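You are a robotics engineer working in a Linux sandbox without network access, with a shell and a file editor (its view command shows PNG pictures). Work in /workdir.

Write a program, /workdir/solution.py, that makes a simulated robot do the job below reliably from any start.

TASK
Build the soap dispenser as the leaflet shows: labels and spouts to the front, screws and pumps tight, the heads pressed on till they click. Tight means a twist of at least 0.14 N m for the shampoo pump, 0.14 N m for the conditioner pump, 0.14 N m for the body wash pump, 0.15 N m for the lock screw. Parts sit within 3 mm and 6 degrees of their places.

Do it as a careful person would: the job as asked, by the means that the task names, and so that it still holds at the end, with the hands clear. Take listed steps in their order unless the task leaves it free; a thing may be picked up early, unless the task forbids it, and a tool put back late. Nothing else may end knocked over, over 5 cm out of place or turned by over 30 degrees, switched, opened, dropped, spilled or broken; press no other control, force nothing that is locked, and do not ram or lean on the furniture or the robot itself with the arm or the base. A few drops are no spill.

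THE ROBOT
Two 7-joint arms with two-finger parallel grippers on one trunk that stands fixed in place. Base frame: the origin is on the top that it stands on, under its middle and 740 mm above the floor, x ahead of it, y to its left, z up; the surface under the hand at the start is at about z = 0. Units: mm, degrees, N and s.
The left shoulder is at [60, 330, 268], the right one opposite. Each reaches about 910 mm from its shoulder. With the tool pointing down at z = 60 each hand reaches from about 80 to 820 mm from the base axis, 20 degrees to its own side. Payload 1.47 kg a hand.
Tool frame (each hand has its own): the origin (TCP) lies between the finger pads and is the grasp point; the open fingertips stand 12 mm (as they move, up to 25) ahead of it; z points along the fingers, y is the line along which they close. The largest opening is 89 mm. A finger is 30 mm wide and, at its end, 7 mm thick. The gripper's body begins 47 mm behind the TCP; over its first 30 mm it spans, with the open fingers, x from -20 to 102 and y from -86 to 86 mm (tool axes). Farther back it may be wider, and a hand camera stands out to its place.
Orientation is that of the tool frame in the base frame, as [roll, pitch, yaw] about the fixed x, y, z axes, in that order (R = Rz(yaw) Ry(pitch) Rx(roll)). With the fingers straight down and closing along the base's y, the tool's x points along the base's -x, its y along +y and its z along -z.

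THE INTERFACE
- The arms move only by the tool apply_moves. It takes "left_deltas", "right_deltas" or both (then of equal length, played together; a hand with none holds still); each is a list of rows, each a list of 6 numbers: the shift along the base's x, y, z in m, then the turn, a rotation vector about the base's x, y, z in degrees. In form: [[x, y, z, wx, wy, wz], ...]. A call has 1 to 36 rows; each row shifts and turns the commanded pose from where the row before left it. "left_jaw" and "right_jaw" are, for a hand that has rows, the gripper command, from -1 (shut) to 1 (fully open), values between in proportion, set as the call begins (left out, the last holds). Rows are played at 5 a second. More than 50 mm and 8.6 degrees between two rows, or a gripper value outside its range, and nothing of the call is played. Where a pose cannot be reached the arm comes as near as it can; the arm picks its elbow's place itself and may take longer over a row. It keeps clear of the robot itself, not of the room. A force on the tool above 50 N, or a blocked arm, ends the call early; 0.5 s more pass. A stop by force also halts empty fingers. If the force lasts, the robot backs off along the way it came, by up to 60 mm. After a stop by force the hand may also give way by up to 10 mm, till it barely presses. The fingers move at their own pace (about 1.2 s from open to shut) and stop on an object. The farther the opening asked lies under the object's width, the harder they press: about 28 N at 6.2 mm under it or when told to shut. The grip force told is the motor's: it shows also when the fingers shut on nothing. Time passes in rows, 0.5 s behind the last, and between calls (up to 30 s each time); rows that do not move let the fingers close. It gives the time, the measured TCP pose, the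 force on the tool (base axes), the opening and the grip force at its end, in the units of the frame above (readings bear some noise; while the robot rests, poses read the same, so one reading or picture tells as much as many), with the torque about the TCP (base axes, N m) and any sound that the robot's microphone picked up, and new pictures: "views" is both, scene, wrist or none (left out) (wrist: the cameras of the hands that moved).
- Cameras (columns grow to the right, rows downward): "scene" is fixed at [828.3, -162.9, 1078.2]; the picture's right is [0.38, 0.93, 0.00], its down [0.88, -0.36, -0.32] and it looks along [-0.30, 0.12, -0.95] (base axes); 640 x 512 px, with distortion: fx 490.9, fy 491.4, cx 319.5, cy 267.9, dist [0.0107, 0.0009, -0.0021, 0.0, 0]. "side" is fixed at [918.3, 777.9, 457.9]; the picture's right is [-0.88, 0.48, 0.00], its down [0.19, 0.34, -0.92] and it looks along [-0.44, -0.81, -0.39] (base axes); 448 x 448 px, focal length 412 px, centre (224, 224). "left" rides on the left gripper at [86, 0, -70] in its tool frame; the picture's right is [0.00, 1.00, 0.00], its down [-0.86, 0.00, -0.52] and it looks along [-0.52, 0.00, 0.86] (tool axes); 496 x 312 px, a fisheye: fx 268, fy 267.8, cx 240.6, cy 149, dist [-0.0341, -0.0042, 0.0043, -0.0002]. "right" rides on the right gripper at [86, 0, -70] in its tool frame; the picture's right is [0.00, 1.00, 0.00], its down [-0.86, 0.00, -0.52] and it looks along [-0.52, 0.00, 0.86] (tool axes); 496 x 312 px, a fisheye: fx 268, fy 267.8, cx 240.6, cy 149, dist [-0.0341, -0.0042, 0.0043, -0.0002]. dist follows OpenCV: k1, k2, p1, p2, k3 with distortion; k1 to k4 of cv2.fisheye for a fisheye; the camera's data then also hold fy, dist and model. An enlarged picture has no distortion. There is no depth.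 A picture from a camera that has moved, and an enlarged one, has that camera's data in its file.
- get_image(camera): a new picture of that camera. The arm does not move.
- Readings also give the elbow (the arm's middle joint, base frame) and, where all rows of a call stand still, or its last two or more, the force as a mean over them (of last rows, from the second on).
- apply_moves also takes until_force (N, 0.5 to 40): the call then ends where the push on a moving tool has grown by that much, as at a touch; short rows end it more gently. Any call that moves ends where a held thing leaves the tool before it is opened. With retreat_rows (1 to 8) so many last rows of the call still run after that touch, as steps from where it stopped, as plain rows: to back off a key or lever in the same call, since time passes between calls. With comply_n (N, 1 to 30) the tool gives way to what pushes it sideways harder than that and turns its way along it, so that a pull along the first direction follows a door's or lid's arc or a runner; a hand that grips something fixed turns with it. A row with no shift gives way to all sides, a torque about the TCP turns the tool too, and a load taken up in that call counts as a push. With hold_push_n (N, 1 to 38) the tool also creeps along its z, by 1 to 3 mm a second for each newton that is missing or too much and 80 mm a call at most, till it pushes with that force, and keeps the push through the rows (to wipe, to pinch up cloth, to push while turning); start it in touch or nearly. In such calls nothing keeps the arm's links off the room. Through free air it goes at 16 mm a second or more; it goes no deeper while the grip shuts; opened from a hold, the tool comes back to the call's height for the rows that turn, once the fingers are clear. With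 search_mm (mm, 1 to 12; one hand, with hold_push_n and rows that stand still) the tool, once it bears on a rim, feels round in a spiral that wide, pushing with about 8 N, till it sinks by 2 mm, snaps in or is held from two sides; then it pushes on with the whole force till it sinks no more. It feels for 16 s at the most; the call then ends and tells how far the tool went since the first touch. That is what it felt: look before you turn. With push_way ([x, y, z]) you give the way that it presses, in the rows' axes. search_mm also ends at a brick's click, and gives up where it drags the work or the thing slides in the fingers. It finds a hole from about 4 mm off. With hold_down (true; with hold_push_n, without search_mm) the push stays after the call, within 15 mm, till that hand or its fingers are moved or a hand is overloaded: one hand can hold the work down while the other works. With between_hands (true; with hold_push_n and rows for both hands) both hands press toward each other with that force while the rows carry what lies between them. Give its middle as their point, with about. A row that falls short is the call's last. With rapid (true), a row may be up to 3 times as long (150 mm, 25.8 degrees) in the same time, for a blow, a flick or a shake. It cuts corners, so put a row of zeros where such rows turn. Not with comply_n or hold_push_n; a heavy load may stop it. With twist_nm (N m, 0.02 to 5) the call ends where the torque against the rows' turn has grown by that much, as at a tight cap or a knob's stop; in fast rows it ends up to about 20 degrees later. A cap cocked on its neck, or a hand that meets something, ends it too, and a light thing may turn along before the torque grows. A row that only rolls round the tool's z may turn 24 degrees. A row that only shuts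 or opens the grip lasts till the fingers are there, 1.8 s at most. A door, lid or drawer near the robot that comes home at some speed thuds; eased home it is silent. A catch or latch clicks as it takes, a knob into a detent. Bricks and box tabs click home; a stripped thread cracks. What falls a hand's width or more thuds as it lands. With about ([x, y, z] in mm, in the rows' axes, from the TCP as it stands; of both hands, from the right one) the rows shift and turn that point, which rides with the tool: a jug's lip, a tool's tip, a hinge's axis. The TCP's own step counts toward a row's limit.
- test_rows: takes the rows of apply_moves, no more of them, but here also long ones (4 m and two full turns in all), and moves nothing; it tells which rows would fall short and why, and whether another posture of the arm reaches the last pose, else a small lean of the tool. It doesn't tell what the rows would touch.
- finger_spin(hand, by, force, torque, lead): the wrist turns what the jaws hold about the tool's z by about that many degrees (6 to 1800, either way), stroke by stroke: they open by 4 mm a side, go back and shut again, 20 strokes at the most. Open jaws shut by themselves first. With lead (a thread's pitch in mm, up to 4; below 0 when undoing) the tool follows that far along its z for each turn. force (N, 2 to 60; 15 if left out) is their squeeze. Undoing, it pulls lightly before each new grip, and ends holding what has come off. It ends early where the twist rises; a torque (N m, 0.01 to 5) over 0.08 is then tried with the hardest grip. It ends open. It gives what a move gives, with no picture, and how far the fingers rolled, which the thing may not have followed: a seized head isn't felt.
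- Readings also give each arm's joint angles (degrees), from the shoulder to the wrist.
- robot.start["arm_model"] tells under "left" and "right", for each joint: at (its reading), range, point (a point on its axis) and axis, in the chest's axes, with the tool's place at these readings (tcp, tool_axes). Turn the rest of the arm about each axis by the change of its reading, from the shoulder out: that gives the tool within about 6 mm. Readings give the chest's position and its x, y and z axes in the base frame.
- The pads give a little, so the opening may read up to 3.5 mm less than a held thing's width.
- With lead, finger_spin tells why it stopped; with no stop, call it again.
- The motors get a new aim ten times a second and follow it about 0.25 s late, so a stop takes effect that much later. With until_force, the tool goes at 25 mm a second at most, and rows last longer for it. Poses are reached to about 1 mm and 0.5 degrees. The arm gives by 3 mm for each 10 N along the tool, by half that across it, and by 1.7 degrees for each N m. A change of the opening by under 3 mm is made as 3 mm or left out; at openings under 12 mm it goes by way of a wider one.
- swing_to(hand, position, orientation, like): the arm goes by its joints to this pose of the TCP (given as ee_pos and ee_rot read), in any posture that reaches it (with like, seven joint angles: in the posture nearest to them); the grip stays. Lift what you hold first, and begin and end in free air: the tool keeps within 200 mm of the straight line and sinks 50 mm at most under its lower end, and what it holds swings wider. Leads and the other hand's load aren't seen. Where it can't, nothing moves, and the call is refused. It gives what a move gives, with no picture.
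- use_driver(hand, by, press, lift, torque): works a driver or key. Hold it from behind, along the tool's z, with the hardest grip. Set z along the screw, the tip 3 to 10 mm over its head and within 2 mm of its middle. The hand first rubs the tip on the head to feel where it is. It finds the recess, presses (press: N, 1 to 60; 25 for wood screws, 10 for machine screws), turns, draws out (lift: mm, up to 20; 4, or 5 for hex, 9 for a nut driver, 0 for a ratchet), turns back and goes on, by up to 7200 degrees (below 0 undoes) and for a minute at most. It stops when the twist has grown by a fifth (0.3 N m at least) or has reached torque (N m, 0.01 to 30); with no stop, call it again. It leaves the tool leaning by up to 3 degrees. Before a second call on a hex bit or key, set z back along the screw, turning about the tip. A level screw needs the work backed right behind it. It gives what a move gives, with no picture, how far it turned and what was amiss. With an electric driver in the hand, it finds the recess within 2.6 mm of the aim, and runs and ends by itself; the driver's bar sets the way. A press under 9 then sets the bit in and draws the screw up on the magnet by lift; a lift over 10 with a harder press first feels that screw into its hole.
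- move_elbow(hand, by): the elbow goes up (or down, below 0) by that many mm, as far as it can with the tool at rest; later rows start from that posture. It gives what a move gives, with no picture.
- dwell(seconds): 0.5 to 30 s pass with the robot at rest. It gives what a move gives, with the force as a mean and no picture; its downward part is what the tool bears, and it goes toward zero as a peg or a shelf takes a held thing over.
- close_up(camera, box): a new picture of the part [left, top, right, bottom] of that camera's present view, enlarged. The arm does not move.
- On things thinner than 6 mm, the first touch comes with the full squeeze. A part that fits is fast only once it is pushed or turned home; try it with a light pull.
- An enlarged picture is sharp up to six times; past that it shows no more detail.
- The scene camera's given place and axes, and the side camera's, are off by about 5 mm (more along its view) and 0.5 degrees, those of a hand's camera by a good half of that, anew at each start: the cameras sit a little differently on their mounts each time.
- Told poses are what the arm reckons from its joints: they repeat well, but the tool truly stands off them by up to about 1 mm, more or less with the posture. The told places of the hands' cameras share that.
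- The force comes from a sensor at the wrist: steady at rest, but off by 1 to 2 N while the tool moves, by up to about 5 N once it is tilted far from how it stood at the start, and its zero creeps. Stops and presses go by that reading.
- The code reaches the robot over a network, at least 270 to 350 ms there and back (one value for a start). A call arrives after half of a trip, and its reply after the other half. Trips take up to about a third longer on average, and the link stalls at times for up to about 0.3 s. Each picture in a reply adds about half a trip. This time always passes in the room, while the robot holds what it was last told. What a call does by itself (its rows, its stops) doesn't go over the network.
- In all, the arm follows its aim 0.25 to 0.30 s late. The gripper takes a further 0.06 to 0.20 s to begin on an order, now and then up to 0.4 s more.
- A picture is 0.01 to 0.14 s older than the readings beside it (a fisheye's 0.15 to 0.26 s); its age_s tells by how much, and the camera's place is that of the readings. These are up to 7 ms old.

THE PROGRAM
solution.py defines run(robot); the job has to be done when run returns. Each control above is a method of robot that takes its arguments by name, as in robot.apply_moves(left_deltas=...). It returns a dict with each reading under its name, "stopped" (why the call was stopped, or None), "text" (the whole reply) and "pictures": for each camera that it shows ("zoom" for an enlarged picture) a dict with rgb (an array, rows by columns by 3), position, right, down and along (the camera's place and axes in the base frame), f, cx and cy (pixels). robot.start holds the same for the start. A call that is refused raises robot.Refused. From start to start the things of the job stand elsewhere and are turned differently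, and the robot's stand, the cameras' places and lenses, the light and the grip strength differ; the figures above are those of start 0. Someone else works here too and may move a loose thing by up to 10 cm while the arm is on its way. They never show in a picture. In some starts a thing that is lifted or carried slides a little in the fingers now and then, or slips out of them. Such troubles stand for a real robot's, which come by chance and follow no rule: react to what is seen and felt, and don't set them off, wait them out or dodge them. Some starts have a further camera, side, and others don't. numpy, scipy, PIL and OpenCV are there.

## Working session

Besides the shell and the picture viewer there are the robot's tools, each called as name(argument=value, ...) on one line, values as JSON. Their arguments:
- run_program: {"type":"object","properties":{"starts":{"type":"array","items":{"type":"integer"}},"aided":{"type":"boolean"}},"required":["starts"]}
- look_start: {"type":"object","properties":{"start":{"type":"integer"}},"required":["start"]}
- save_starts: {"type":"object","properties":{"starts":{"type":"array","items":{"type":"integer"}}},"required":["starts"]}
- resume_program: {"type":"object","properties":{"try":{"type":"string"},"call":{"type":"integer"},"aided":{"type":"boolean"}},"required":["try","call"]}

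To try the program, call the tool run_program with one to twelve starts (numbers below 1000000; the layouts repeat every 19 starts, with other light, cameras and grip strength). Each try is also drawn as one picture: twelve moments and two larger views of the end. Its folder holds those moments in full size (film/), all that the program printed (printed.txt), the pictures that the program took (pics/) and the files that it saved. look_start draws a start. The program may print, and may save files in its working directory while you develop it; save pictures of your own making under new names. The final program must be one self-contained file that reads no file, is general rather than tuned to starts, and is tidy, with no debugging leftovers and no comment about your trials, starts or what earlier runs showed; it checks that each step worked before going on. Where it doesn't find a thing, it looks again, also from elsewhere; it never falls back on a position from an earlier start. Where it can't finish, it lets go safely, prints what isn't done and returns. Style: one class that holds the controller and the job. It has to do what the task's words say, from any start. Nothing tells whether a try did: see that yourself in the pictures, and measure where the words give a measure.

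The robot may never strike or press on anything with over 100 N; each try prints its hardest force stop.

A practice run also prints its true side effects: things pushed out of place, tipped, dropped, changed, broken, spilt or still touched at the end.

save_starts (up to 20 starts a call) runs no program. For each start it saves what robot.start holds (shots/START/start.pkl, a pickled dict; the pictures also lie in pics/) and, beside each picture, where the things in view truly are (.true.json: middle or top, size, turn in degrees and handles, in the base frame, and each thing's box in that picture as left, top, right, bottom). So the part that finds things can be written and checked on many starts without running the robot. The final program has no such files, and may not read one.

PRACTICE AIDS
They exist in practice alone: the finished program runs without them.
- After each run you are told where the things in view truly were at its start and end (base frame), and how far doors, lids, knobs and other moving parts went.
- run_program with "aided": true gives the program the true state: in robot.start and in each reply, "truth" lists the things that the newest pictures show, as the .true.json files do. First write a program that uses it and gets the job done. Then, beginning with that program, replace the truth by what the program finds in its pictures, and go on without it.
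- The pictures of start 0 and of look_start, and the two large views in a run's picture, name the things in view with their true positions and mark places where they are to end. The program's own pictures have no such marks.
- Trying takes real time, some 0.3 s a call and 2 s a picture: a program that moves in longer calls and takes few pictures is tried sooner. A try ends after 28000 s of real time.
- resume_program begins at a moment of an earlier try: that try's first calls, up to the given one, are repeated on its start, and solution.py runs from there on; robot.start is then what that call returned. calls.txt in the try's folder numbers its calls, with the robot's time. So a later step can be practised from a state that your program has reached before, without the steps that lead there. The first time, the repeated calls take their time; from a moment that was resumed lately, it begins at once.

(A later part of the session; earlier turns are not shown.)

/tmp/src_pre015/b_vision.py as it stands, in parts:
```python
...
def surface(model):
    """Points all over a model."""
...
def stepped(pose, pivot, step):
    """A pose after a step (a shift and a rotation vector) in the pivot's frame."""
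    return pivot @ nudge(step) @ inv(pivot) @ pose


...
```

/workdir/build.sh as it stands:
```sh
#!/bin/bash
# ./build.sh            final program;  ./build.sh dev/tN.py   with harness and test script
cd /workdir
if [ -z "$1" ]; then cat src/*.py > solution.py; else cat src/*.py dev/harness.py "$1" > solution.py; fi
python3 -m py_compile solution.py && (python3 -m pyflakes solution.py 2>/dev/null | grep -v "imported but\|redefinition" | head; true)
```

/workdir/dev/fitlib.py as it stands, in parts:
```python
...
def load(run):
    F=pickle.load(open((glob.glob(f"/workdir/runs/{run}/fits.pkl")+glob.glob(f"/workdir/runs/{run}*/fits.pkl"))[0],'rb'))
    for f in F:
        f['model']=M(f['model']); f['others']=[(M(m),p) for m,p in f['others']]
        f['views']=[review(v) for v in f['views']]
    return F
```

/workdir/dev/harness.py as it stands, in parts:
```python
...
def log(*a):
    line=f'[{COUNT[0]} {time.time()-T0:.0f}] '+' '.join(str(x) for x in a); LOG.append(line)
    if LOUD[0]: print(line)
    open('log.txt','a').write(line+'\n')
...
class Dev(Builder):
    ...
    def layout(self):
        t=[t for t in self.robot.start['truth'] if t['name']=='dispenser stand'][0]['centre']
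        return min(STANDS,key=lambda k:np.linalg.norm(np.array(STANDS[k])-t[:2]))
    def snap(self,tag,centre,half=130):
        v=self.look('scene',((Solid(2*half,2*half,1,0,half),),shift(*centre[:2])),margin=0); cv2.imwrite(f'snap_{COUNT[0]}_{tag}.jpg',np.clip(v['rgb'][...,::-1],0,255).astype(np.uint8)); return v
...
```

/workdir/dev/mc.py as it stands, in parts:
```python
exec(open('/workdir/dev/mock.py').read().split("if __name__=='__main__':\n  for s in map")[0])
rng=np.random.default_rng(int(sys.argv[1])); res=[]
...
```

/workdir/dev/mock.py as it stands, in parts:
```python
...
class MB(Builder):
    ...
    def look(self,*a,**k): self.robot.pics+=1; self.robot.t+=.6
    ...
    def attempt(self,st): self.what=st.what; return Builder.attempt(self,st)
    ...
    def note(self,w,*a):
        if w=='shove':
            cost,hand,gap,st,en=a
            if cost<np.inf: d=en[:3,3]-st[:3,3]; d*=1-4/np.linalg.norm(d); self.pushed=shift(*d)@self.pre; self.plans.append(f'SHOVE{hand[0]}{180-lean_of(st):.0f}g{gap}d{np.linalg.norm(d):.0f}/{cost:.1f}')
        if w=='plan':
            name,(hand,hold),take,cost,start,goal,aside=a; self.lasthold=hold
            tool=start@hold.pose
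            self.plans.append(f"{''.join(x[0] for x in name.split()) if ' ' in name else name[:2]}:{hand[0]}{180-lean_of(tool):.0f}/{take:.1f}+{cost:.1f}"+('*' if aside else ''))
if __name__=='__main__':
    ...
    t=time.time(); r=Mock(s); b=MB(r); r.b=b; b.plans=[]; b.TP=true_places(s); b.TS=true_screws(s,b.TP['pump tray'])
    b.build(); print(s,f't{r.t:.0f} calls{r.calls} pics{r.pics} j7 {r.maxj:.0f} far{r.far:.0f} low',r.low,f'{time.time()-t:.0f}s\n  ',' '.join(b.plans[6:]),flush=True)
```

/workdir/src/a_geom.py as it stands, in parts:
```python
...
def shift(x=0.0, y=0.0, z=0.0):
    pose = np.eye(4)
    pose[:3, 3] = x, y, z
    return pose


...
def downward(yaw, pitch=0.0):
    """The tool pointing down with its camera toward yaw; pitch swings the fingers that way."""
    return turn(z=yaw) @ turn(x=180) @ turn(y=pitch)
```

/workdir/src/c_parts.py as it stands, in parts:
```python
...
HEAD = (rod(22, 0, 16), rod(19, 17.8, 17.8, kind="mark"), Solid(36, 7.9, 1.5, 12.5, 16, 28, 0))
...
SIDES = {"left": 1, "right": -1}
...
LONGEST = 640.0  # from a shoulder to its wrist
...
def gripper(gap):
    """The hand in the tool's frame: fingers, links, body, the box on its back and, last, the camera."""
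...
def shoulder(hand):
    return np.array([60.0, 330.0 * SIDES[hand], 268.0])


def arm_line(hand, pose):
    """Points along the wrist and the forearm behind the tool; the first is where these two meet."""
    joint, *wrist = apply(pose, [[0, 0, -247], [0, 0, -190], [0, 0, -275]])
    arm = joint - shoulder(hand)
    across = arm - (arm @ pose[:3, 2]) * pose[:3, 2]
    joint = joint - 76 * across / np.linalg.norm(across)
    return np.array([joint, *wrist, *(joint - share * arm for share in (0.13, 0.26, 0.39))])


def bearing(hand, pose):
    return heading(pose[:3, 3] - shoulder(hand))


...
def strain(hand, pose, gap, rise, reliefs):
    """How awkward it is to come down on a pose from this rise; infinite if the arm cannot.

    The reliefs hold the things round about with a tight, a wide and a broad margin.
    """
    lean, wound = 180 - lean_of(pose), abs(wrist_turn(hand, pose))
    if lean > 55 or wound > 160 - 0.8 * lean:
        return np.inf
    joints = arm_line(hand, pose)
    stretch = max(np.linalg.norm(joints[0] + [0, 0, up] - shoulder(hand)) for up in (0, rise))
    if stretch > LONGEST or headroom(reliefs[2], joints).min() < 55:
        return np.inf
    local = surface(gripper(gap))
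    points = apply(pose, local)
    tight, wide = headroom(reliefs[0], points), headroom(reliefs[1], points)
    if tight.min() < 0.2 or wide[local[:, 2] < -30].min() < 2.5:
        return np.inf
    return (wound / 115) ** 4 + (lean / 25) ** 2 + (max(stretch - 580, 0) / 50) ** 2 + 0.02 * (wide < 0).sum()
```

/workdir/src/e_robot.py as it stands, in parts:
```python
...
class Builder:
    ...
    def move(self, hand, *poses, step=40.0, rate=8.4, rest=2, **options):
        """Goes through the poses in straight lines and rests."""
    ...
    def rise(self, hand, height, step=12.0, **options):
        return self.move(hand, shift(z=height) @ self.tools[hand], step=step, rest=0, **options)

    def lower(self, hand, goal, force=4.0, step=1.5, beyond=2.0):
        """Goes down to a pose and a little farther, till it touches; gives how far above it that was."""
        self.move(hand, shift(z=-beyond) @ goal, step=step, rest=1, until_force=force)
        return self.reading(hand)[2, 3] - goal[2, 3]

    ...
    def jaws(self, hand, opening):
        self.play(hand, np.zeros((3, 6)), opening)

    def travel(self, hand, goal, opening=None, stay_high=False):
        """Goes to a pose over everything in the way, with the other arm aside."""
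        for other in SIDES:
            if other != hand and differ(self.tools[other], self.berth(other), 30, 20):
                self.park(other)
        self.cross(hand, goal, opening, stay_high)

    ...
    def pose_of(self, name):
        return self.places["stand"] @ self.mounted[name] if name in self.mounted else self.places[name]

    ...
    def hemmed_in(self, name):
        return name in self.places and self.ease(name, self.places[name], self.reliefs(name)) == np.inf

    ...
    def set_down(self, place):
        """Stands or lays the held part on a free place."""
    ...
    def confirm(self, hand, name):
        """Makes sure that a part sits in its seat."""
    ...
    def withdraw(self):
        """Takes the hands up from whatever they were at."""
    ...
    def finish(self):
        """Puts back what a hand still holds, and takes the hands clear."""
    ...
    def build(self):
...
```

```bash
cd /workdir; python3 - <<'E'
s=open('src/c_parts.py').read()
a=s.index("    return np.array([joint, *wrist"); b=s.index("def bearing")
s=s[:a]+'''    length = np.linalg.norm(joint - shoulder(hand))
    elbow = (joint + shoulder(hand)) / 2 + [0, 0, 0.4 * math.sqrt(max(LONGEST ** 2 - length ** 2, 0))]
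    return np.array([joint, *wrist, *(joint + share * (elbow - joint) for share in (0.3, 0.6))])


'''+s[b:]
open('src/c_parts.py','w').write(s)
s=open('dev/mock.py').read()
s=s.replace("    b.build(); print(s,","    import io,contextlib; o=io.StringIO()\n    with contextlib.redirect_stdout(o): b.build()\n    L=list(dict.fromkeys(l[:90] for l in o.getvalue().split('\\n') if l and 'is built' not in l)); print(s,*L[:3],")
s=s.replace("far{r.far:.0f} low',r.low,","far{r.far:.0f} low {r.low[0]:.1f} {r.low[1][4:]}',").replace("{time.time()-t:.0f}s\\n  '","'").replace("b.plans[6:]","p for p in b.plans[6:] if 'SHOVE' in p or sum(map(float,p.split('/')[1].strip('*').split('+')))>3")
open('dev/mock.py','w').write(s)
E
cat > /tmp/a.py <<'E'
exec(open('/workdir/dev/s3.py').read().split("if __name__")[0])
for z in (85,30):
  for pitch in (52,-52):
    T=shift(392,-281,z)@downward(-87,pitch); print(pitch,arm_line('left',T).round().tolist())
E
python3 /tmp/a.py; grep -h "^\[337" runs/014_start59/log.txt | grep -o "J \[[^]]*\]"; cat > mk.sh <<'E'
#!/bin/bash
cd /workdir; export OMP_NUM_THREADS=1; (timeout 550 python3 dev/mock.py 0 2 3 6 8 9 10 11 12 13 > /tmp/o0 2>&1 & timeout 550 python3 dev/mock.py 1 4 5 7 14 15 16 17 18 > /tmp/o1 2>&1; wait); sort -n /tmp/o0 /tmp/o1 | cut -c1-260
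E
chmod +x mk.sh; ./mk.sh
```

```text
52 [[321.0, -60.0, 199.0], [384.0, -131.0, 202.0], [381.0, -65.0, 254.0], [282.0, -2.0, 261.0], [243.0, 57.0, 323.0]]
-52 [[363.0, -437.0, 289.0], [400.0, -431.0, 202.0], [403.0, -497.0, 254.0], [317.0, -322.0, 286.0], [272.0, -207.0, 283.0]]
52 [[317.0, -64.0, 149.0], [384.0, -131.0, 147.0], [381.0, -65.0, 199.0], [279.0, -5.0, 217.0], [240.0, 54.0, 285.0]]
-52 [[365.0, -436.0, 235.0], [400.0, -431.0, 147.0], [403.0, -497.0, 199.0], [319.0, -321.0, 240.0], [273.0, -206.0, 245.0]]
J [18, 55, 38, 104, -52, -13, -2]
0 t1346 calls296 pics109 j7 140 far576 low -0.5 yoke  
1 t1341 calls295 pics109 j7 154 far609 low -0.5 yoke  
2 t1440 calls327 pics119 j7 143 far568 low -3.3 second screw  SHOVEl15g28d44/1.5 ss:l0/0.0+29.3* ss:r52/4.3+1.9
3 t1410 calls321 pics117 j7 157 far583 low -4.0 second screw  ss:l9/0.1+30.3* ss:l52/4.3+1.9
4 t1332 calls293 pics109 j7 155 far564 low -0.5 yoke  
5 t1380 calls297 pics109 j7 153 far597 low -0.5 yoke  
6 t1348 calls295 pics109 j7 143 far585 low -0.5 yoke  
7 t1392 calls301 pics109 j7 152 far628 low -0.5 yoke  
8 t1413 calls323 pics117 j7 142 far592 low -3.3 second screw  ss:l0/0.0+27.6* ss:l52/4.4+1.9
9 t1381 calls302 pics109 j7 158 far608 low -0.5 yoke  
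10 t1392 calls297 pics109 j7 141 far638 low -0.5 yoke  
11 t1354 calls296 pics109 j7 141 far619 low -0.5 yoke  
12 t1383 calls300 pics109 j7 139 far601 low -0.5 yoke  
13 t1347 calls294 pics109 j7 142 far621 low -0.5 yoke  
14 t1440 calls328 pics119 j7 139 far587 low -3.3 second screw  SHOVEl30g28d44/4.2 ss:l0/0.0+29.6* ss:r52/4.5+1.9
15 t1451 calls328 pics117 j7 141 far640 low -3.3 second screw  ss:l0/0.2+27.7* ss:r52/4.4+1.9 oh:l10/0.2+3.3
16 t1392 calls309 pics111 j7 140 far602 low -0.5 orange head  oh:l0/0.0+21.1* gh:l10/0.2+3.8
17 t1399 calls308 pics111 j7 152 far611 low -0.5 green head  gh:l0/0.0+21.2* bh:l10/0.2+3.7
18 t1443 calls329 pics119 j7 143 far638 low -2.9 second screw  SHOVEl21g28d44/2.4 ss:l12/0.5+27.8* ss:r52/4.3+1.9
```

```bash
cd /workdir; python3 - <<'E'
s=open('src/c_parts.py').read()
a="    local = surface(gripper(gap))\n"
assert s.count(a)==1
s=s.replace(a,"    if joints[0, 2] < 250 and joints[0, 1] * SIDES[hand] < 150:  # so low, the forearm has to stay on its own side\n        return np.inf\n"+a)
open('src/c_parts.py','w').write(s)
s=open('dev/mock.py').read()
s=s.replace("+('*' if aside else ''))","+('*' if aside else '')+(f'@{goal[:2,3].round()}w{hold.width}' if aside else ''))").replace(".strip('*').split('+')",".split('*')[0].split('+')")
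open('dev/mock.py','w').write(s)
E
cat > dev/t6.py <<'E'
ATTEMPTS=3
class T6(Dev):
    def press_head(self,colour):
        Dev.press_head(self,colour)
        if colour=='green':
            name='green head'; hand,hold=self.hh; tool=self.pose_of(name)@hold.pose
            self.travel(hand,shift(z=45)@tool,hold.opening)
            if self.lower(hand,tool,4,step=3,beyond=0)<2:
                self.jaws(hand,0); log('TURN TEST')
                for by in(-9,9):
                    self.move(hand,stepped(self.tools[hand],self.pose_of(name),(0,0,0,0,0,by)),rate=1,twist_nm=0.1)
                    self.look(hand,(HEAD,self.pose_of(name)),margin=10)
                self.jaws(hand,hold.opening)
            self.rise(hand,45); self.confirm(hand,name)
    def note(self,what,*a):
        if what=='plan': self.hh=a[1]
        Dev.note(self,what,*a)
    def build(self,skip):
        steps=[s for s in self.steps() if not any(w in s.what for w in skip)]; bad=[]
        while steps:
            step=min((s for s in steps if s.stage==steps[0].stage),key=lambda s:self.hemmed_in(s.part)); steps.remove(step)
            try: ok=self.attempt(step)
            except Exception: log(traceback.format_exc()); ok=False
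            if not ok:
                bad.append(step.what)
                if step.stage in(1,4,5): break
                if self.load:
                    try: self.withdraw(); self.set_down(self.load.origin)
                    except Exception: log(traceback.format_exc()); break
                w=step.what.split()
                if 'screw' in step.what: steps=[s for s in steps if ' '.join(w[-2:]) not in s.what]
                if 'pump' in step.what: steps=[s for s in steps if w[-2]+' head' not in s.what]
        self.finish(); print('BAD',bad,[s.what for s in steps]); log('END',bad)
@guarded
def run(robot):
    b=T6(robot); L=b.layout(); log('LAYOUT',L); b.cap=1450
    b.build(('pump','head') if L in(2,3,8,14,15,18,6,10) else ('screw',))
    b.snap('end',b.places['stand'][:3,3])
E
export OMP_NUM_THREADS=1; python3 dev/mock.py 2 3 8 > /tmp/o0 2>&1 & python3 dev/mock.py 14 15 18 > /tmp/o1 2>&1; wait; cat /tmp/o0 /tmp/o1 | cut -c1-250; ./build.sh dev/t6.py
```

```text
2 t1442 calls327 pics119 j7 144 far577 low -3.3 second screw  SHOVEl15g28d44/1.5 ss:l0/0.0+29.4*@[555. 247.]w24 ss:l52/4.3+1.9
3 t1402 calls320 pics117 j7 157 far583 low -3.0 second screw  ss:l15/0.4+30.2*@[545. 390.]w24 ss:l52/4.6+1.9
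8 t1413 calls323 pics117 j7 142 far592 low -3.3 second screw  ss:l0/0.0+27.6*@[553. 364.]w24 ss:l52/4.4+1.9
14 t1427 calls326 pics119 j7 148 far581 low -3.3 second screw  SHOVEl30g28d44/4.2 ss:l0/0.0+29.7*@[495. 201.]w24 ss:l52/4.4+1.9
15 t1483 calls341 pics121 j7 141 far640 low -3.6 second screw  ss:l0/0.2+49.8*@[621. 143.]w24 ss:r12/0.3+28.1*@[ 621. -283.]w9.8 ss:r52/4.3+1.9 oh:l10/0.2+3.3
18 t1478 calls342 pics123 j7 143 far638 low -3.4 second screw  SHOVEl21g28d44/2.4 ss:l12/0.5+49.9*@[607. 106.]w24 ss:r0/0.2+27.8*@[ 625. -304.]w9.8 ss:r52/4.3+1.9
```

run_program(starts=[78,79,84,90,91,94,82,86,92,93,85,88], aided=true)

```text
start 78: the program ran to its end; ended at 515 s after 181 calls; force stops 0; side effects: none; picture: runs/015_start78/film.png
truly, at the start (base frame, mm): dispenser stand middle [488.0, -3.0, 58.0], turned 22.0 degrees; shampoo flask middle [399.0, -240.0, 67.0], turned 92.0 degrees; body wash flask middle [403.0, -325.0, 67.0], turned 92.0 degrees; conditioner flask middle [407.0, -410.0, 67.0], turned 92.0 degrees; drip grid middle [537.0, 270.0, 16.0], turned 91.0 degrees; bottle yoke middle [498.0, -321.0, 17.0], turned 92.0 degrees; drip pan middle [573.0, -318.0, 11.0], turned 92.0 degrees; shampoo pump middle [378.0, 306.0, 81.0], turned 91.0 degrees; body wash pump middle [379.0, 250.0, 81.0], turned 91.0 degrees; conditioner pump middle [376.0, 362.0, 81.0], turned 91.0 degrees; shampoo pump head middle [469.0, 343.0, 13.0], turned 91.0 degrees; conditioner pump head middle [472.0, 223.0, 13.0], turned 91.0 degrees; lock screw middle [590.0, 353.0, 16.0], turned 91.0 degrees; body wash pump head middle [471.0, 283.0, 13.0], turned 91.0 degrees; lock screw middle [607.0, 307.0, 8.0], turned -35.0 degrees; pump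 tray middle [482.0, 309.0, 58.0], turned 91.0 degrees
truly, at the end (base frame, mm): dispenser stand middle [488.0, -3.0, 58.0], turned 22.0 degrees; shampoo flask middle [424.0, -8.0, 73.0], turned 22.0 degrees; body wash flask middle [539.0, 38.0, 73.0], turned 22.0 degrees; conditioner flask middle [481.0, 15.0, 73.0], turned 22.0 degrees; drip grid middle [500.0, -36.0, 26.0], turned -158.0 degrees; bottle yoke middle [482.0, 15.0, 118.0], turned -158.0 degrees; drip pan middle [500.0, -36.0, 17.0], turned -158.0 degrees; shampoo pump middle [378.0, 306.0, 81.0], turned 91.0 degrees; body wash pump middle [379.0, 250.0, 81.0], turned 91.0 degrees; conditioner pump middle [376.0, 362.0, 81.0], turned 91.0 degrees; shampoo pump head middle [469.0, 343.0, 13.0], turned 91.0 degrees; conditioner pump head middle [472.0, 223.0, 13.0], turned 91.0 degrees; lock screw middle [590.0, 353.0, 16.0], turned 91.0 degrees; body wash pump head middle [471.0, 283.0, 13.0], turned 91.0 degrees; lock screw middle [607.0, 307.0, 8.0], turned -35.0 degrees; guest towel middle [256.0, 535.0, 24.0], its own corners [[373.0, 495.0, 7.0], [357.0, 599.0, 7.0], [149.0, 599.0, 25.0], [131.0, 475.0, 49.0]], 26% lying open
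the drip pan: the pan is not where it should be
BAD ['the first screw', 'the second screw'] []

start 79: the program ran to its end; ended at 444 s after 166 calls; force stops 0; side effects: none; picture: runs/015_start79/film.png
truly, at the start (base frame, mm): dispenser stand middle [449.0, 70.0, 58.0], turned 9.0 degrees; shampoo flask middle [387.0, -220.0, 67.0], turned 90.0 degrees; body wash flask middle [387.0, -305.0, 67.0], turned 90.0 degrees; conditioner flask middle [387.0, -390.0, 67.0], turned 90.0 degrees; drip grid middle [537.0, 269.0, 16.0], turned 89.0 degrees; bottle yoke middle [482.0, -305.0, 17.0], turned 90.0 degrees; drip pan middle [557.0, -305.0, 11.0], turned 90.0 degrees; shampoo pump middle [379.0, 311.0, 81.0], turned 89.0 degrees; body wash pump middle [378.0, 255.0, 81.0], turned 89.0 degrees; conditioner pump middle [380.0, 367.0, 81.0], turned 89.0 degrees; shampoo pump head middle [472.0, 345.0, 13.0], turned 89.0 degrees; conditioner pump head middle [470.0, 225.0, 13.0], turned 89.0 degrees; lock screw middle [592.0, 350.0, 16.0], turned 89.0 degrees; body wash pump head middle [471.0, 285.0, 13.0], turned 89.0 degrees; lock screw middle [643.0, 336.0, 4.0], turned 127.0 degrees; bottle tray middle [467.0, -305.0, 7.0], turned 90.0 degrees
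truly, at the end (base frame, mm): dispenser stand middle [449.0, 70.0, 58.0], turned 9.0 degrees; shampoo flask middle [385.0, 80.0, 73.0], turned 9.0 degrees; body wash flask middle [507.0, 99.0, 73.0], turned 9.0 degrees; conditioner flask middle [446.0, 90.0, 73.0], turned 9.0 degrees; drip grid middle [455.0, 37.0, 26.0], turned -171.0 degrees; bottle yoke middle [445.0, 89.0, 118.0], turned 9.0 degrees; drip pan middle [455.0, 37.0, 17.0], turned 9.0 degrees; shampoo pump middle [379.0, 311.0, 81.0], turned 89.0 degrees; body wash pump middle [378.0, 255.0, 81.0], turned 89.0 degrees; conditioner pump middle [380.0, 367.0, 81.0], turned 89.0 degrees; shampoo pump head middle [472.0, 345.0, 13.0], turned 89.0 degrees; conditioner pump head middle [470.0, 225.0, 13.0], turned 89.0 degrees; lock screw middle [592.0, 350.0, 16.0], turned 89.0 degrees; body wash pump head middle [471.0, 285.0, 13.0], turned 89.0 degrees; lock screw middle [643.0, 336.0, 4.0], turned 127.0 degrees; guest towel middle [256.0, 535.0, 24.0], its own corners [[373.0, 495.0, 7.0], [357.0, 599.0, 7.0], [149.0, 599.0, 25.0], [131.0, 475.0, 49.0]], 26% lying open
BAD ['the first screw', 'the second screw'] []

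start 84: the program ran to its end; ended at 504 s after 185 calls; force stops 0; side effects: none; picture: runs/015_start84/film.png
truly, at the start (base frame, mm): dispenser stand middle [484.0, 55.0, 58.0], turned 145.0 degrees; shampoo flask middle [383.0, -190.0, 67.0], turned 89.0 degrees; body wash flask middle [381.0, -275.0, 67.0], turned 89.0 degrees; conditioner flask middle [379.0, -360.0, 67.0], turned 89.0 degrees; drip grid middle [541.0, 313.0, 16.0], turned 90.0 degrees; bottle yoke middle [476.0, -277.0, 17.0], turned 89.0 degrees; drip pan middle [551.0, -279.0, 11.0], turned 89.0 degrees; shampoo pump middle [382.0, 354.0, 81.0], turned 90.0 degrees; body wash pump middle [382.0, 298.0, 81.0], turned 90.0 degrees; conditioner pump middle [382.0, 410.0, 81.0], turned 90.0 degrees; shampoo pump head middle [475.0, 388.0, 13.0], turned 90.0 degrees; conditioner pump head middle [474.0, 268.0, 13.0], turned 90.0 degrees; lock screw middle [595.0, 395.0, 16.0], turned 90.0 degrees; body wash pump head middle [474.0, 328.0, 13.0], turned 90.0 degrees; lock screw middle [578.0, 351.0, 8.0], turned 45.0 degrees; soap dispenser leaflet middle [210.0, 50.0, 133.0], turned 90.0 degrees
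truly, at the end (base frame, mm): dispenser stand middle [484.0, 55.0, 58.0], turned 145.0 degrees; shampoo flask middle [523.0, 2.0, 73.0], turned 145.0 degrees; body wash flask middle [422.0, 74.0, 73.0], turned 144.0 degrees; conditioner flask middle [473.0, 39.0, 73.0], turned 145.0 degrees; drip grid middle [504.0, 81.0, 26.0], turned 145.0 degrees; bottle yoke middle [474.0, 38.0, 118.0], turned -35.0 degrees; drip pan middle [503.0, 82.0, 17.0], turned -35.0 degrees; shampoo pump middle [382.0, 354.0, 81.0], turned 90.0 degrees; body wash pump middle [382.0, 298.0, 81.0], turned 90.0 degrees; conditioner pump middle [382.0, 410.0, 81.0], turned 90.0 degrees; shampoo pump head middle [475.0, 388.0, 13.0], turned 90.0 degrees; conditioner pump head middle [474.0, 268.0, 13.0], turned 90.0 degrees; lock screw middle [595.0, 395.0, 16.0], turned 90.0 degrees; body wash pump head middle [474.0, 328.0, 13.0], turned 90.0 degrees; lock screw middle [578.0, 351.0, 8.0], turned 44.0 degrees; guest towel middle [256.0, 585.0, 24.0], its own corners [[373.0, 545.0, 7.0], [357.0, 649.0, 7.0], [149.0, 649.0, 25.0], [131.0, 525.0, 49.0]], 26% lying open
BAD ['the first screw', 'the second screw'] []

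start 90: the program ran to its end; ended at 459 s after 163 calls; force stops 0; side effects: none; picture: runs/015_start90/film.png
truly, at the start (base frame, mm): dispenser stand middle [423.0, -34.0, 58.0], turned 29.0 degrees; shampoo flask middle [354.0, -274.0, 67.0], turned 87.0 degrees; body wash flask middle [349.0, -358.0, 67.0], turned 87.0 degrees; conditioner flask middle [345.0, -443.0, 67.0], turned 87.0 degrees; drip grid middle [479.0, 225.0, 16.0], turned 90.0 degrees; bottle yoke middle [444.0, -363.0, 17.0], turned 87.0 degrees; drip pan middle [519.0, -367.0, 11.0], turned 87.0 degrees; shampoo pump middle [320.0, 265.0, 81.0], turned 90.0 degrees; body wash pump middle [320.0, 209.0, 81.0], turned 90.0 degrees; conditioner pump middle [320.0, 321.0, 81.0], turned 90.0 degrees; shampoo pump head middle [413.0, 300.0, 13.0], turned 90.0 degrees; conditioner pump head middle [413.0, 180.0, 13.0], turned 90.0 degrees; lock screw middle [516.0, 294.0, 8.0], turned -139.0 degrees; body wash pump head middle [413.0, 240.0, 13.0], turned 90.0 degrees; lock screw middle [533.0, 263.0, 16.0], turned 90.0 degrees; soap dispenser leaflet middle [162.0, -19.0, 133.0], turned 91.0 degrees
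truly, at the end (base frame, mm): dispenser stand middle [423.0, -34.0, 58.0], turned 29.0 degrees; shampoo flask middle [359.0, -46.0, 73.0], turned 28.0 degrees; body wash flask middle [468.0, 13.0, 73.0], turned 29.0 degrees; conditioner flask middle [414.0, -16.0, 73.0], turned 29.0 degrees; drip grid middle [439.0, -64.0, 26.0], turned -151.0 degrees; bottle yoke middle [414.0, -17.0, 118.0], turned -151.0 degrees; drip pan middle [439.0, -64.0, 17.0], turned -151.0 degrees; shampoo pump middle [320.0, 265.0, 81.0], turned 90.0 degrees; body wash pump middle [320.0, 209.0, 81.0], turned 90.0 degrees; conditioner pump middle [320.0, 321.0, 81.0], turned 90.0 degrees; shampoo pump head middle [412.0, 300.0, 13.0], turned 90.0 degrees; conditioner pump head middle [412.0, 180.0, 13.0], turned 90.0 degrees; lock screw middle [516.0, 294.0, 8.0], turned -139.0 degrees; body wash pump head middle [412.0, 240.0, 13.0], turned 90.0 degrees; lock screw middle [533.0, 263.0, 16.0], turned 90.0 degrees; guest towel middle [206.0, 485.0, 24.0], its own corners [[323.0, 445.0, 7.0], [307.0, 549.0, 7.0], [99.0, 549.0, 25.0], [81.0, 425.0, 49.0]], 26% lying open
BAD ['the first screw', 'the second screw'] []

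start 91: the program ran to its end; ended at 488 s after 187 calls; force stops 0; side effects: none; picture: runs/015_start91/film.png
truly, at the start (base frame, mm): dispenser stand middle [525.0, -105.0, 58.0], turned 145.0 degrees; shampoo flask middle [443.0, -319.0, 67.0], turned 93.0 degrees; body wash flask middle [447.0, -404.0, 67.0], turned 93.0 degrees; conditioner flask middle [452.0, -488.0, 67.0], turned 93.0 degrees; drip grid middle [604.0, 166.0, 16.0], turned 93.0 degrees; bottle yoke middle [542.0, -399.0, 17.0], turned 93.0 degrees; drip pan middle [617.0, -395.0, 11.0], turned 93.0 degrees; shampoo pump middle [443.0, 199.0, 81.0], turned 93.0 degrees; body wash pump middle [446.0, 143.0, 81.0], turned 93.0 degrees; conditioner pump middle [441.0, 255.0, 81.0], turned 93.0 degrees; shampoo pump head middle [534.0, 238.0, 13.0], turned 93.0 degrees; conditioner pump head middle [540.0, 118.0, 13.0], turned 93.0 degrees; lock screw middle [654.0, 251.0, 16.0], turned 93.0 degrees; body wash pump head middle [526.0, 159.0, 13.0], turned -74.0 degrees; lock screw middle [648.0, 185.0, 8.0], turned -67.0 degrees; soap dispenser leaflet middle [265.0, -85.0, 133.0], turned 91.0 degrees
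truly, at the end (base frame, mm): dispenser stand middle [525.0, -105.0, 58.0], turned 145.0 degrees; shampoo flask middle [564.0, -156.0, 73.0], turned 145.0 degrees; body wash flask middle [462.0, -85.0, 73.0], turned 145.0 degrees; conditioner flask middle [513.0, -121.0, 73.0], turned 145.0 degrees; drip grid middle [545.0, -76.0, 26.0], turned 145.0 degrees; bottle yoke middle [513.0, -119.0, 118.0], turned 145.0 degrees; drip pan middle [545.0, -76.0, 17.0], turned 145.0 degrees; shampoo pump middle [443.0, 199.0, 81.0], turned 93.0 degrees; body wash pump middle [446.0, 143.0, 81.0], turned 93.0 degrees; conditioner pump middle [441.0, 255.0, 81.0], turned 93.0 degrees; shampoo pump head middle [534.0, 238.0, 13.0], turned 93.0 degrees; conditioner pump head middle [540.0, 118.0, 13.0], turned 93.0 degrees; lock screw middle [654.0, 251.0, 16.0], turned 93.0 degrees; body wash pump head middle [526.0, 159.0, 13.0], turned -74.0 degrees; lock screw middle [648.0, 185.0, 8.0], turned -67.0 degrees; guest towel middle [306.0, 435.0, 24.0], its own corners [[423.0, 395.0, 7.0], [407.0, 499.0, 7.0], [199.0, 499.0, 25.0], [181.0, 375.0, 49.0]], 26% lying open
BAD ['the first screw', 'the second screw'] []

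start 94: the program ran to its end; ended at 468 s after 169 calls; force stops 0; side effects: none; picture: runs/015_start94/film.png
truly, at the start (base frame, mm): dispenser stand middle [558.0, -124.0, 58.0], turned 32.0 degrees; shampoo flask middle [445.0, -330.0, 67.0], turned 90.0 degrees; body wash flask middle [445.0, -415.0, 67.0], turned 90.0 degrees; conditioner flask middle [445.0, -500.0, 67.0], turned 90.0 degrees; drip grid middle [586.0, 171.0, 16.0], turned 93.0 degrees; bottle yoke middle [540.0, -415.0, 17.0], turned 90.0 degrees; drip pan middle [615.0, -415.0, 11.0], turned 90.0 degrees; shampoo pump middle [425.0, 203.0, 81.0], turned 93.0 degrees; body wash pump middle [428.0, 147.0, 81.0], turned 93.0 degrees; conditioner pump middle [423.0, 259.0, 81.0], turned 93.0 degrees; shampoo pump head middle [516.0, 243.0, 13.0], turned 93.0 degrees; conditioner pump head middle [522.0, 123.0, 13.0], turned 93.0 degrees; lock screw middle [636.0, 256.0, 16.0], turned 93.0 degrees; body wash pump head middle [519.0, 183.0, 13.0], turned 93.0 degrees; lock screw middle [656.0, 214.0, 8.0], turned -143.0 degrees; soap dispenser leaflet middle [254.0, -171.0, 133.0], turned 92.0 degrees
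truly, at the end (base frame, mm): dispenser stand middle [558.0, -124.0, 58.0], turned 32.0 degrees; shampoo flask middle [495.0, -139.0, 73.0], turned 31.0 degrees; body wash flask middle [601.0, -75.0, 73.0], turned 31.0 degrees; conditioner flask middle [548.0, -107.0, 73.0], turned 32.0 degrees; drip grid middle [576.0, -151.0, 26.0], turned 32.0 degrees; bottle yoke middle [547.0, -107.0, 118.0], turned -149.0 degrees; drip pan middle [576.0, -152.0, 17.0], turned -148.0 degrees; shampoo pump middle [425.0, 203.0, 81.0], turned 93.0 degrees; body wash pump middle [428.0, 147.0, 81.0], turned 93.0 degrees; conditioner pump middle [423.0, 259.0, 81.0], turned 93.0 degrees; shampoo pump head middle [516.0, 243.0, 13.0], turned 93.0 degrees; conditioner pump head middle [522.0, 123.0, 13.0], turned 93.0 degrees; lock screw middle [636.0, 256.0, 16.0], turned 93.0 degrees; body wash pump head middle [519.0, 183.0, 13.0], turned 93.0 degrees; lock screw middle [656.0, 214.0, 8.0], turned -143.0 degrees; guest towel middle [306.0, 435.0, 24.0], its own corners [[423.0, 395.0, 7.0], [407.0, 499.0, 7.0], [199.0, 499.0, 25.0], [181.0, 375.0, 49.0]], 26% lying open
BAD ['the first screw', 'the second screw'] []

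start 82: the program ran to its end; ended at 452 s after 167 calls; force stops 0; side effects: none; picture: runs/015_start82/film.png
truly, at the start (base frame, mm): dispenser stand middle [537.0, -1.0, 58.0], turned 110.0 degrees; shampoo flask middle [449.0, -242.0, 67.0], turned 85.0 degrees; body wash flask middle [442.0, -327.0, 67.0], turned 85.0 degrees; conditioner flask middle [435.0, -412.0, 67.0], turned 85.0 degrees; drip grid middle [581.0, 256.0, 16.0], turned 87.0 degrees; bottle yoke middle [537.0, -335.0, 17.0], turned 85.0 degrees; drip pan middle [611.0, -341.0, 11.0], turned 85.0 degrees; shampoo pump middle [425.0, 305.0, 81.0], turned 87.0 degrees; body wash pump middle [422.0, 249.0, 81.0], turned 87.0 degrees; conditioner pump middle [428.0, 361.0, 81.0], turned 87.0 degrees; shampoo pump head middle [519.0, 335.0, 13.0], turned 87.0 degrees; conditioner pump head middle [512.0, 215.0, 13.0], turned 87.0 degrees; lock screw middle [640.0, 335.0, 16.0], turned 87.0 degrees; body wash pump head middle [505.0, 273.0, 13.0], turned -123.0 degrees; lock screw middle [653.0, 295.0, 16.0], turned 61.0 degrees; soap dispenser leaflet middle [256.0, -18.0, 133.0], turned 90.0 degrees
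truly, at the end (base frame, mm): dispenser stand middle [537.0, -1.0, 58.0], turned 110.0 degrees; shampoo flask middle [540.0, -67.0, 73.0], turned 110.0 degrees; body wash flask middle [497.0, 50.0, 73.0], turned 110.0 degrees; conditioner flask middle [519.0, -8.0, 73.0], turned 109.0 degrees; drip grid middle [567.0, 12.0, 26.0], turned 110.0 degrees; bottle yoke middle [520.0, -9.0, 118.0], turned 111.0 degrees; drip pan middle [568.0, 12.0, 17.0], turned 110.0 degrees; shampoo pump middle [425.0, 305.0, 81.0], turned 87.0 degrees; body wash pump middle [422.0, 249.0, 81.0], turned 87.0 degrees; conditioner pump middle [428.0, 361.0, 81.0], turned 87.0 degrees; shampoo pump head middle [519.0, 335.0, 13.0], turned 87.0 degrees; conditioner pump head middle [512.0, 215.0, 13.0], turned 87.0 degrees; lock screw middle [640.0, 335.0, 16.0], turned 87.0 degrees; body wash pump head middle [505.0, 273.0, 13.0], turned -123.0 degrees; lock screw middle [653.0, 295.0, 16.0], turned 61.0 degrees; guest towel middle [306.0, 535.0, 24.0], its own corners [[423.0, 495.0, 7.0], [407.0, 599.0, 7.0], [199.0, 599.0, 25.0], [181.0, 475.0, 49.0]], 26% lying open
BAD ['the first screw', 'the second screw'] []

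start 86: the program ran to its end; ended at 532 s after 184 calls; force stops 0; side effects: none; picture: runs/015_start86/film.png
truly, at the start (base frame, mm): dispenser stand middle [557.0, -82.0, 58.0], turned -82.0 degrees; shampoo flask middle [449.0, -331.0, 67.0], turned 93.0 degrees; body wash flask middle [452.0, -416.0, 67.0], turned 93.0 degrees; conditioner flask middle [456.0, -501.0, 67.0], turned 93.0 degrees; drip grid middle [578.0, 171.0, 16.0], turned 91.0 degrees; bottle yoke middle [547.0, -411.0, 17.0], turned 93.0 degrees; drip pan middle [622.0, -408.0, 11.0], turned 93.0 degrees; shampoo pump middle [419.0, 209.0, 81.0], turned 91.0 degrees; body wash pump middle [419.0, 153.0, 81.0], turned 91.0 degrees; conditioner pump middle [418.0, 265.0, 81.0], turned 91.0 degrees; shampoo pump head middle [511.0, 245.0, 13.0], turned 91.0 degrees; conditioner pump head middle [512.0, 125.0, 13.0], turned 91.0 degrees; lock screw middle [645.0, 251.0, 16.0], turned -171.0 degrees; body wash pump head middle [511.0, 185.0, 13.0], turned 91.0 degrees; lock screw middle [632.0, 209.0, 16.0], turned 91.0 degrees; soap dispenser leaflet middle [255.0, -68.0, 133.0], turned 91.0 degrees
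truly, at the end (base frame, mm): dispenser stand middle [557.0, -82.0, 58.0], turned -82.0 degrees; shampoo flask middle [568.0, -18.0, 73.0], turned -83.0 degrees; body wash flask middle [585.0, -140.0, 73.0], turned -82.0 degrees; conditioner flask middle [577.0, -79.0, 73.0], turned -82.0 degrees; drip grid middle [523.0, -85.0, 26.0], turned 97.0 degrees; bottle yoke middle [578.0, -79.0, 118.0], turned -82.0 degrees; drip pan middle [523.0, -86.0, 17.0], turned -83.0 degrees; shampoo pump middle [419.0, 209.0, 81.0], turned 91.0 degrees; body wash pump middle [419.0, 153.0, 81.0], turned 91.0 degrees; conditioner pump middle [418.0, 265.0, 81.0], turned 91.0 degrees; shampoo pump head middle [511.0, 245.0, 13.0], turned 91.0 degrees; conditioner pump head middle [512.0, 125.0, 13.0], turned 91.0 degrees; lock screw middle [645.0, 251.0, 16.0], turned -171.0 degrees; body wash pump head middle [511.0, 185.0, 13.0], turned 91.0 degrees; lock screw middle [632.0, 209.0, 16.0], turned 91.0 degrees; guest towel middle [306.0, 435.0, 24.0], its own corners [[423.0, 395.0, 7.0], [407.0, 499.0, 7.0], [199.0, 499.0, 25.0], [181.0, 375.0, 49.0]], 26% lying open
the drip grid: the grid slipped out of the fingers
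BAD ['the first screw', 'the second screw'] []

start 92: the program ran to its end; ended at 1077 s after 335 calls; force stops 0; side effects: none; picture: runs/015_start92/film.png
truly, at the start (base frame, mm): dispenser stand middle [536.0, 51.0, 58.0], turned -105.0 degrees; shampoo flask middle [432.0, -193.0, 67.0], turned 93.0 degrees; body wash flask middle [436.0, -278.0, 67.0], turned 93.0 degrees; conditioner flask middle [440.0, -363.0, 67.0], turned 93.0 degrees; drip grid middle [579.0, 325.0, 16.0], turned 90.0 degrees; bottle yoke middle [531.0, -273.0, 17.0], turned 93.0 degrees; drip pan middle [606.0, -270.0, 11.0], turned 93.0 degrees; shampoo pump middle [420.0, 365.0, 81.0], turned 90.0 degrees; body wash pump middle [420.0, 309.0, 81.0], turned 90.0 degrees; conditioner pump middle [420.0, 421.0, 81.0], turned 90.0 degrees; shampoo pump head middle [513.0, 400.0, 13.0], turned 90.0 degrees; conditioner pump head middle [513.0, 280.0, 13.0], turned 90.0 degrees; lock screw middle [633.0, 407.0, 16.0], turned 90.0 degrees; body wash pump head middle [504.0, 340.0, 13.0], turned 165.0 degrees; lock screw middle [633.0, 363.0, 16.0], turned 90.0 degrees; soap dispenser leaflet middle [260.0, 50.0, 133.0], turned 90.0 degrees
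truly, at the end (base frame, mm): dispenser stand middle [536.0, 51.0, 58.0], turned -105.0 degrees; shampoo flask middle [572.0, 104.0, 73.0], turned -105.0 degrees; body wash flask middle [540.0, -15.0, 73.0], turned -105.0 degrees; conditioner flask middle [556.0, 45.0, 73.0], turned -104.0 degrees; drip grid middle [503.0, 60.0, 26.0], turned 75.0 degrees; bottle yoke middle [557.0, 44.0, 118.0], turned 76.0 degrees; drip pan middle [502.0, 60.0, 17.0], turned 75.0 degrees; shampoo pump middle [572.0, 104.0, 88.0], turned 74.0 degrees; body wash pump middle [540.0, -16.0, 88.0], turned 44.0 degrees; conditioner pump middle [556.0, 45.0, 88.0], turned 77.0 degrees; shampoo pump head middle [554.0, 109.0, 156.0], turned -106.0 degrees; conditioner pump head middle [540.0, 50.0, 157.0], turned -105.0 degrees; lock screw middle [633.0, 407.0, 16.0], turned 90.0 degrees; body wash pump head middle [525.0, -11.0, 157.0], turned -106.0 degrees; lock screw middle [633.0, 363.0, 16.0], turned 90.0 degrees; guest towel middle [306.0, 585.0, 24.0], its own corners [[423.0, 545.0, 7.0], [407.0, 649.0, 7.0], [199.0, 649.0, 25.0], [181.0, 525.0, 49.0]], 26% lying open
BAD [] []

start 93: the program ran to its end; ended at 398 s after 114 calls; force stops 0; side effects: none; picture: runs/015_start93/film.png
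truly, at the start (base frame, mm): dispenser stand middle [537.0, 77.0, 58.0], turned -111.0 degrees; shampoo flask middle [450.0, -144.0, 67.0], turned 90.0 degrees; body wash flask middle [450.0, -229.0, 67.0], turned 90.0 degrees; conditioner flask middle [449.0, -314.0, 67.0], turned 90.0 degrees; drip grid middle [582.0, 355.0, 16.0], turned 87.0 degrees; bottle yoke middle [545.0, -229.0, 17.0], turned 90.0 degrees; drip pan middle [620.0, -230.0, 11.0], turned 90.0 degrees; shampoo pump middle [426.0, 404.0, 81.0], turned 87.0 degrees; body wash pump middle [422.0, 348.0, 81.0], turned 87.0 degrees; conditioner pump middle [429.0, 460.0, 81.0], turned 87.0 degrees; shampoo pump head middle [533.0, 428.0, 13.0], turned 143.0 degrees; conditioner pump head middle [513.0, 314.0, 13.0], turned 87.0 degrees; lock screw middle [641.0, 434.0, 16.0], turned 87.0 degrees; body wash pump head middle [517.0, 374.0, 13.0], turned 87.0 degrees; lock screw middle [638.0, 390.0, 16.0], turned 87.0 degrees; bottle tray middle [530.0, -229.0, 7.0], turned 90.0 degrees
truly, at the end (base frame, mm): dispenser stand middle [537.0, 77.0, 58.0], turned -111.0 degrees; shampoo flask middle [640.0, -120.0, 34.0], turned -28.0 degrees; body wash flask middle [450.0, -229.0, 67.0], turned 90.0 degrees; conditioner flask middle [449.0, -314.0, 67.0], turned 90.0 degrees; drip grid middle [505.0, 90.0, 26.0], turned -111.0 degrees; bottle yoke middle [545.0, -229.0, 17.0], turned 90.0 degrees; drip pan middle [505.0, 90.0, 17.0], turned 69.0 degrees; shampoo pump middle [426.0, 404.0, 81.0], turned 87.0 degrees; body wash pump middle [422.0, 348.0, 81.0], turned 87.0 degrees; conditioner pump middle [429.0, 460.0, 81.0], turned 87.0 degrees; shampoo pump head middle [533.0, 428.0, 13.0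], turned 143.0 degrees; conditioner pump head middle [513.0, 314.0, 13.0], turned 87.0 degrees; lock screw middle [641.0, 434.0, 16.0], turned 87.0 degrees; body wash pump head middle [517.0, 374.0, 13.0], turned 87.0 degrees; lock screw middle [638.0, 390.0, 16.0], turned 87.0 degrees; guest towel middle [306.0, 635.0, 24.0], its own corners [[423.0, 595.0, 7.0], [407.0, 699.0, 7.0], [199.0, 699.0, 25.0], [181.0, 575.0, 49.0]], 26% lying open
the orange flask: the orange flask slipped out of the fingers
the orange flask: the orange flask is not to be found
the orange flask: the orange flask is not to be found
BAD ['the orange flask'] ['the green flask', 'the blue flask', 'the yoke', 'the orange pump', 'the green pump', 'the blue pump', 'the orange head', 'the green head', 'the blue head']

start 85: the program ran to its end; ended at 1304 s after 386 calls; force stops 0; side effects: none; picture: runs/015_start85/film.png
truly, at the start (base frame, mm): dispenser stand middle [561.0, 32.0, 58.0], turned 153.0 degrees; shampoo flask middle [453.0, -185.0, 67.0], turned 92.0 degrees; body wash flask middle [456.0, -269.0, 67.0], turned 92.0 degrees; conditioner flask middle [459.0, -354.0, 67.0], turned 92.0 degrees; drip grid middle [598.0, 315.0, 16.0], turned 93.0 degrees; bottle yoke middle [551.0, -266.0, 17.0], turned 92.0 degrees; drip pan middle [626.0, -264.0, 11.0], turned 92.0 degrees; shampoo pump middle [437.0, 347.0, 81.0], turned 93.0 degrees; body wash pump middle [439.0, 291.0, 81.0], turned 93.0 degrees; conditioner pump middle [434.0, 403.0, 81.0], turned 93.0 degrees; shampoo pump head middle [528.0, 387.0, 13.0], turned 93.0 degrees; conditioner pump head middle [533.0, 267.0, 13.0], turned 93.0 degrees; lock screw middle [648.0, 399.0, 16.0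], turned 93.0 degrees; body wash pump head middle [531.0, 320.0, 13.0], turned 151.0 degrees; lock screw middle [650.0, 355.0, 16.0], turned 93.0 degrees; soap dispenser leaflet middle [263.0, 83.0, 133.0], turned 86.0 degrees
truly, at the end (base frame, mm): dispenser stand middle [561.0, 32.0, 58.0], turned 153.0 degrees; shampoo flask middle [608.0, -14.0, 73.0], turned 153.0 degrees; body wash flask middle [497.0, 42.0, 73.0], turned 153.0 degrees; conditioner flask middle [552.0, 14.0, 73.0], turned 154.0 degrees; drip grid middle [577.0, 63.0, 26.0], turned -27.0 degrees; bottle yoke middle [553.0, 14.0, 118.0], turned -27.0 degrees; drip pan middle [577.0, 62.0, 17.0], turned -27.0 degrees; shampoo pump middle [608.0, -14.0, 88.0], turned 65.0 degrees; body wash pump middle [497.0, 42.0, 88.0], turned 66.0 degrees; conditioner pump middle [552.0, 14.0, 88.0], turned 68.0 degrees; shampoo pump head middle [616.0, 1.0, 157.0], turned 152.0 degrees; conditioner pump head middle [560.0, 29.0, 157.0], turned 152.0 degrees; lock screw middle [648.0, 399.0, 16.0], turned 93.0 degrees; body wash pump head middle [504.0, 57.0, 157.0], turned 154.0 degrees; lock screw middle [650.0, 355.0, 16.0], turned 93.0 degrees; guest towel middle [306.0, 585.0, 24.0], its own corners [[423.0, 545.0, 7.0], [407.0, 649.0, 7.0], [199.0, 649.0, 25.0], [181.0, 525.0, 49.0]], 26% lying open
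the drip pan: the pan slipped out of the fingers
the drip pan: the fingers met something over the pan
the drip grid: the grid slipped out of the fingers
the drip grid: the grid is not where it should be
BAD [] []

start 88: the program ran to its end; ended at 1181 s after 396 calls; force stops 1, the hardest at 50 N; side effects: none; picture: runs/015_start88/film.png
truly, at the start (base frame, mm): dispenser stand middle [528.0, 6.0, 58.0], turned -34.0 degrees; shampoo flask middle [446.0, -232.0, 67.0], turned 92.0 degrees; body wash flask middle [449.0, -317.0, 67.0], turned 92.0 degrees; conditioner flask middle [453.0, -402.0, 67.0], turned 92.0 degrees; drip grid middle [587.0, 257.0, 16.0], turned 89.0 degrees; bottle yoke middle [544.0, -313.0, 17.0], turned 92.0 degrees; drip pan middle [619.0, -310.0, 11.0], turned 92.0 degrees; shampoo pump middle [429.0, 301.0, 81.0], turned 89.0 degrees; body wash pump middle [428.0, 245.0, 81.0], turned 89.0 degrees; conditioner pump middle [430.0, 357.0, 81.0], turned 89.0 degrees; shampoo pump head middle [522.0, 334.0, 13.0], turned 89.0 degrees; conditioner pump head middle [519.0, 214.0, 13.0], turned 89.0 degrees; lock screw middle [657.0, 332.0, 16.0], turned -177.0 degrees; body wash pump head middle [521.0, 274.0, 13.0], turned 89.0 degrees; lock screw middle [642.0, 294.0, 16.0], turned 89.0 degrees; bottle tray middle [529.0, -314.0, 7.0], turned 92.0 degrees
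truly, at the end (base frame, mm): dispenser stand middle [528.0, 6.0, 58.0], turned -34.0 degrees; shampoo flask middle [488.0, 56.0, 73.0], turned -34.0 degrees; body wash flask middle [591.0, -12.0, 73.0], turned -34.0 degrees; conditioner flask middle [540.0, 23.0, 73.0], turned -33.0 degrees; drip grid middle [510.0, -21.0, 26.0], turned 146.0 degrees; bottle yoke middle [541.0, 22.0, 118.0], turned 146.0 degrees; drip pan middle [509.0, -22.0, 17.0], turned 146.0 degrees; shampoo pump middle [488.0, 56.0, 88.0], turned 55.0 degrees; body wash pump middle [591.0, -12.0, 88.0], turned 55.0 degrees; conditioner pump middle [540.0, 23.0, 88.0], turned 55.0 degrees; shampoo pump head middle [479.0, 41.0, 157.0], turned -34.0 degrees; conditioner pump head middle [531.0, 7.0, 157.0], turned -33.0 degrees; lock screw middle [657.0, 332.0, 16.0], turned -177.0 degrees; body wash pump head middle [582.0, -27.0, 157.0], turned -34.0 degrees; lock screw middle [642.0, 294.0, 16.0], turned 89.0 degrees; guest towel middle [306.0, 535.0, 24.0], its own corners [[423.0, 495.0, 7.0], [407.0, 599.0, 7.0], [199.0, 599.0, 25.0], [181.0, 475.0, 49.0]], 26% lying open
the blue pump: the blue pump is not where it should be
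the green head: the green head does not go into its place
BAD [] []
```

```bash
cd /workdir; grep -A14 Traceback runs/015_start79/log.txt | head -16 | cut -c1-160; for d in runs/015_*; do echo -n "${d#runs/015_start}: "; grep -h "\] \(short\|dipped\) " $d/log.txt | sed -E 's/^\[[0-9 ]*\] //; s/\[[^]]*\]//; s/(orange|green|blue) //' | awk '{n=$2; s=$NF; if($1=="dipped")s="d"s; if(n!=p){printf " | %s:",n; p=n}; printf " %s",s}' | cut -c1-330; echo; done | grep -v '^$'
```

```text
[154 1502] Traceback (most recent call last):
  File "solution.py", line 1792, in build
    try: ok=self.attempt(step)
            ~~~~~~~~~~~~^^^^^^
  File "solution.py", line 1755, in attempt
    log('STEP',step.what,f"t{self.state['t']:.0f}"); return Builder.attempt(self,step)
                                                            ~~~~~~~~~~~~~~~^^^^^^^^^^^
  File "solution.py", line 1648, in attempt
    step.action()
    ~~~~~~~~~~~^^
  File "solution.py", line 1526, in set_screw
    self.find_screws()
    ~~~~~~~~~~~~~~~~^^
  File "solution.py", line 1159, in find_screws
    found += [pose] * (score > SURE)
--
78:  | pan: -0.2 | grid: d4.0 d0.3 0.3 | flask: -0.1 -0.7 -1.4 | yoke: d-0.2 -0.6
79:  | pan: 1.6 | grid: d4.2 d0.5 -0.2 | flask: -1.1 -0.8 -0.2 | yoke: d0.4 0.1
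82:  | pan: -0.3 | grid: d4.5 d-0.3 -0.1 | flask: -0.4 -1.2 -0.4 | yoke: d0.0 -0.1
84:  | pan: -0.0 | grid: d4.1 d4.2 d3.7 d4.5 d4.7 d-0.0 0.4 | flask: 0.0 0.3 0.1 | yoke: d0.3 0.0
85:  | pan: -0.5 | grid: d4.9 d0.8 0.7 | flask: -0.3 2.1 -0.6 | yoke: d0.3 0.0 | pump: -0.3 -0.3 -0.3 | head: 6.8 7.9 6.0
86:  | pan: 0.2 | grid: d-0.3 -0.2 | flask: -0.3 -1.1 0.7 | yoke: d0.5 0.5
88:  | pan: -0.4 | grid: d-0.3 0.6 | flask: -1.6 -0.4 0.2 | yoke: d1.0 -0.6 | pump: -0.2 0.1 0.4 | head: 6.9 8.3 8.5 8.3 10.4 8.3 10.2 8.3 10.3 10.3 10.4 8.7 8.4 10.1 10.4 10.2 10.5 8.3 10.4 10.3 8.3 10.3 8.4 10.1 8.2 8.4 8.5 8.2
90:  | pan: -0.7 | grid: d0.7 -0.4 | flask: -1.1 -0.4 -0.5 | yoke: d-0.4 0.3
91:  | pan: 2.6 2.2 1.7 1.9 -0.5 | grid: d3.8 d3.5 d3.7 d3.6 d3.1 d0.9 -0.2 | flask: -0.8 0.6 0.2 | yoke: d0.2 1.2
92:  | pan: 0.5 | grid: d0.3 -0.4 | flask: -0.5 5.1 -0.5 -0.4 | yoke: d0.1 -0.2 | pump: 3.4 3.9 -0.1 -0.7 0.8 | head: 7.9 6.6 8.0
93:  | pan: -0.5 | grid: d0.3 0.1
94:  | pan: 0.3 | grid: d4.1 d5.1 d0.5 0.2 | flask: -0.1 -0.4 -1.1 | yoke: d0.0 0.6
```

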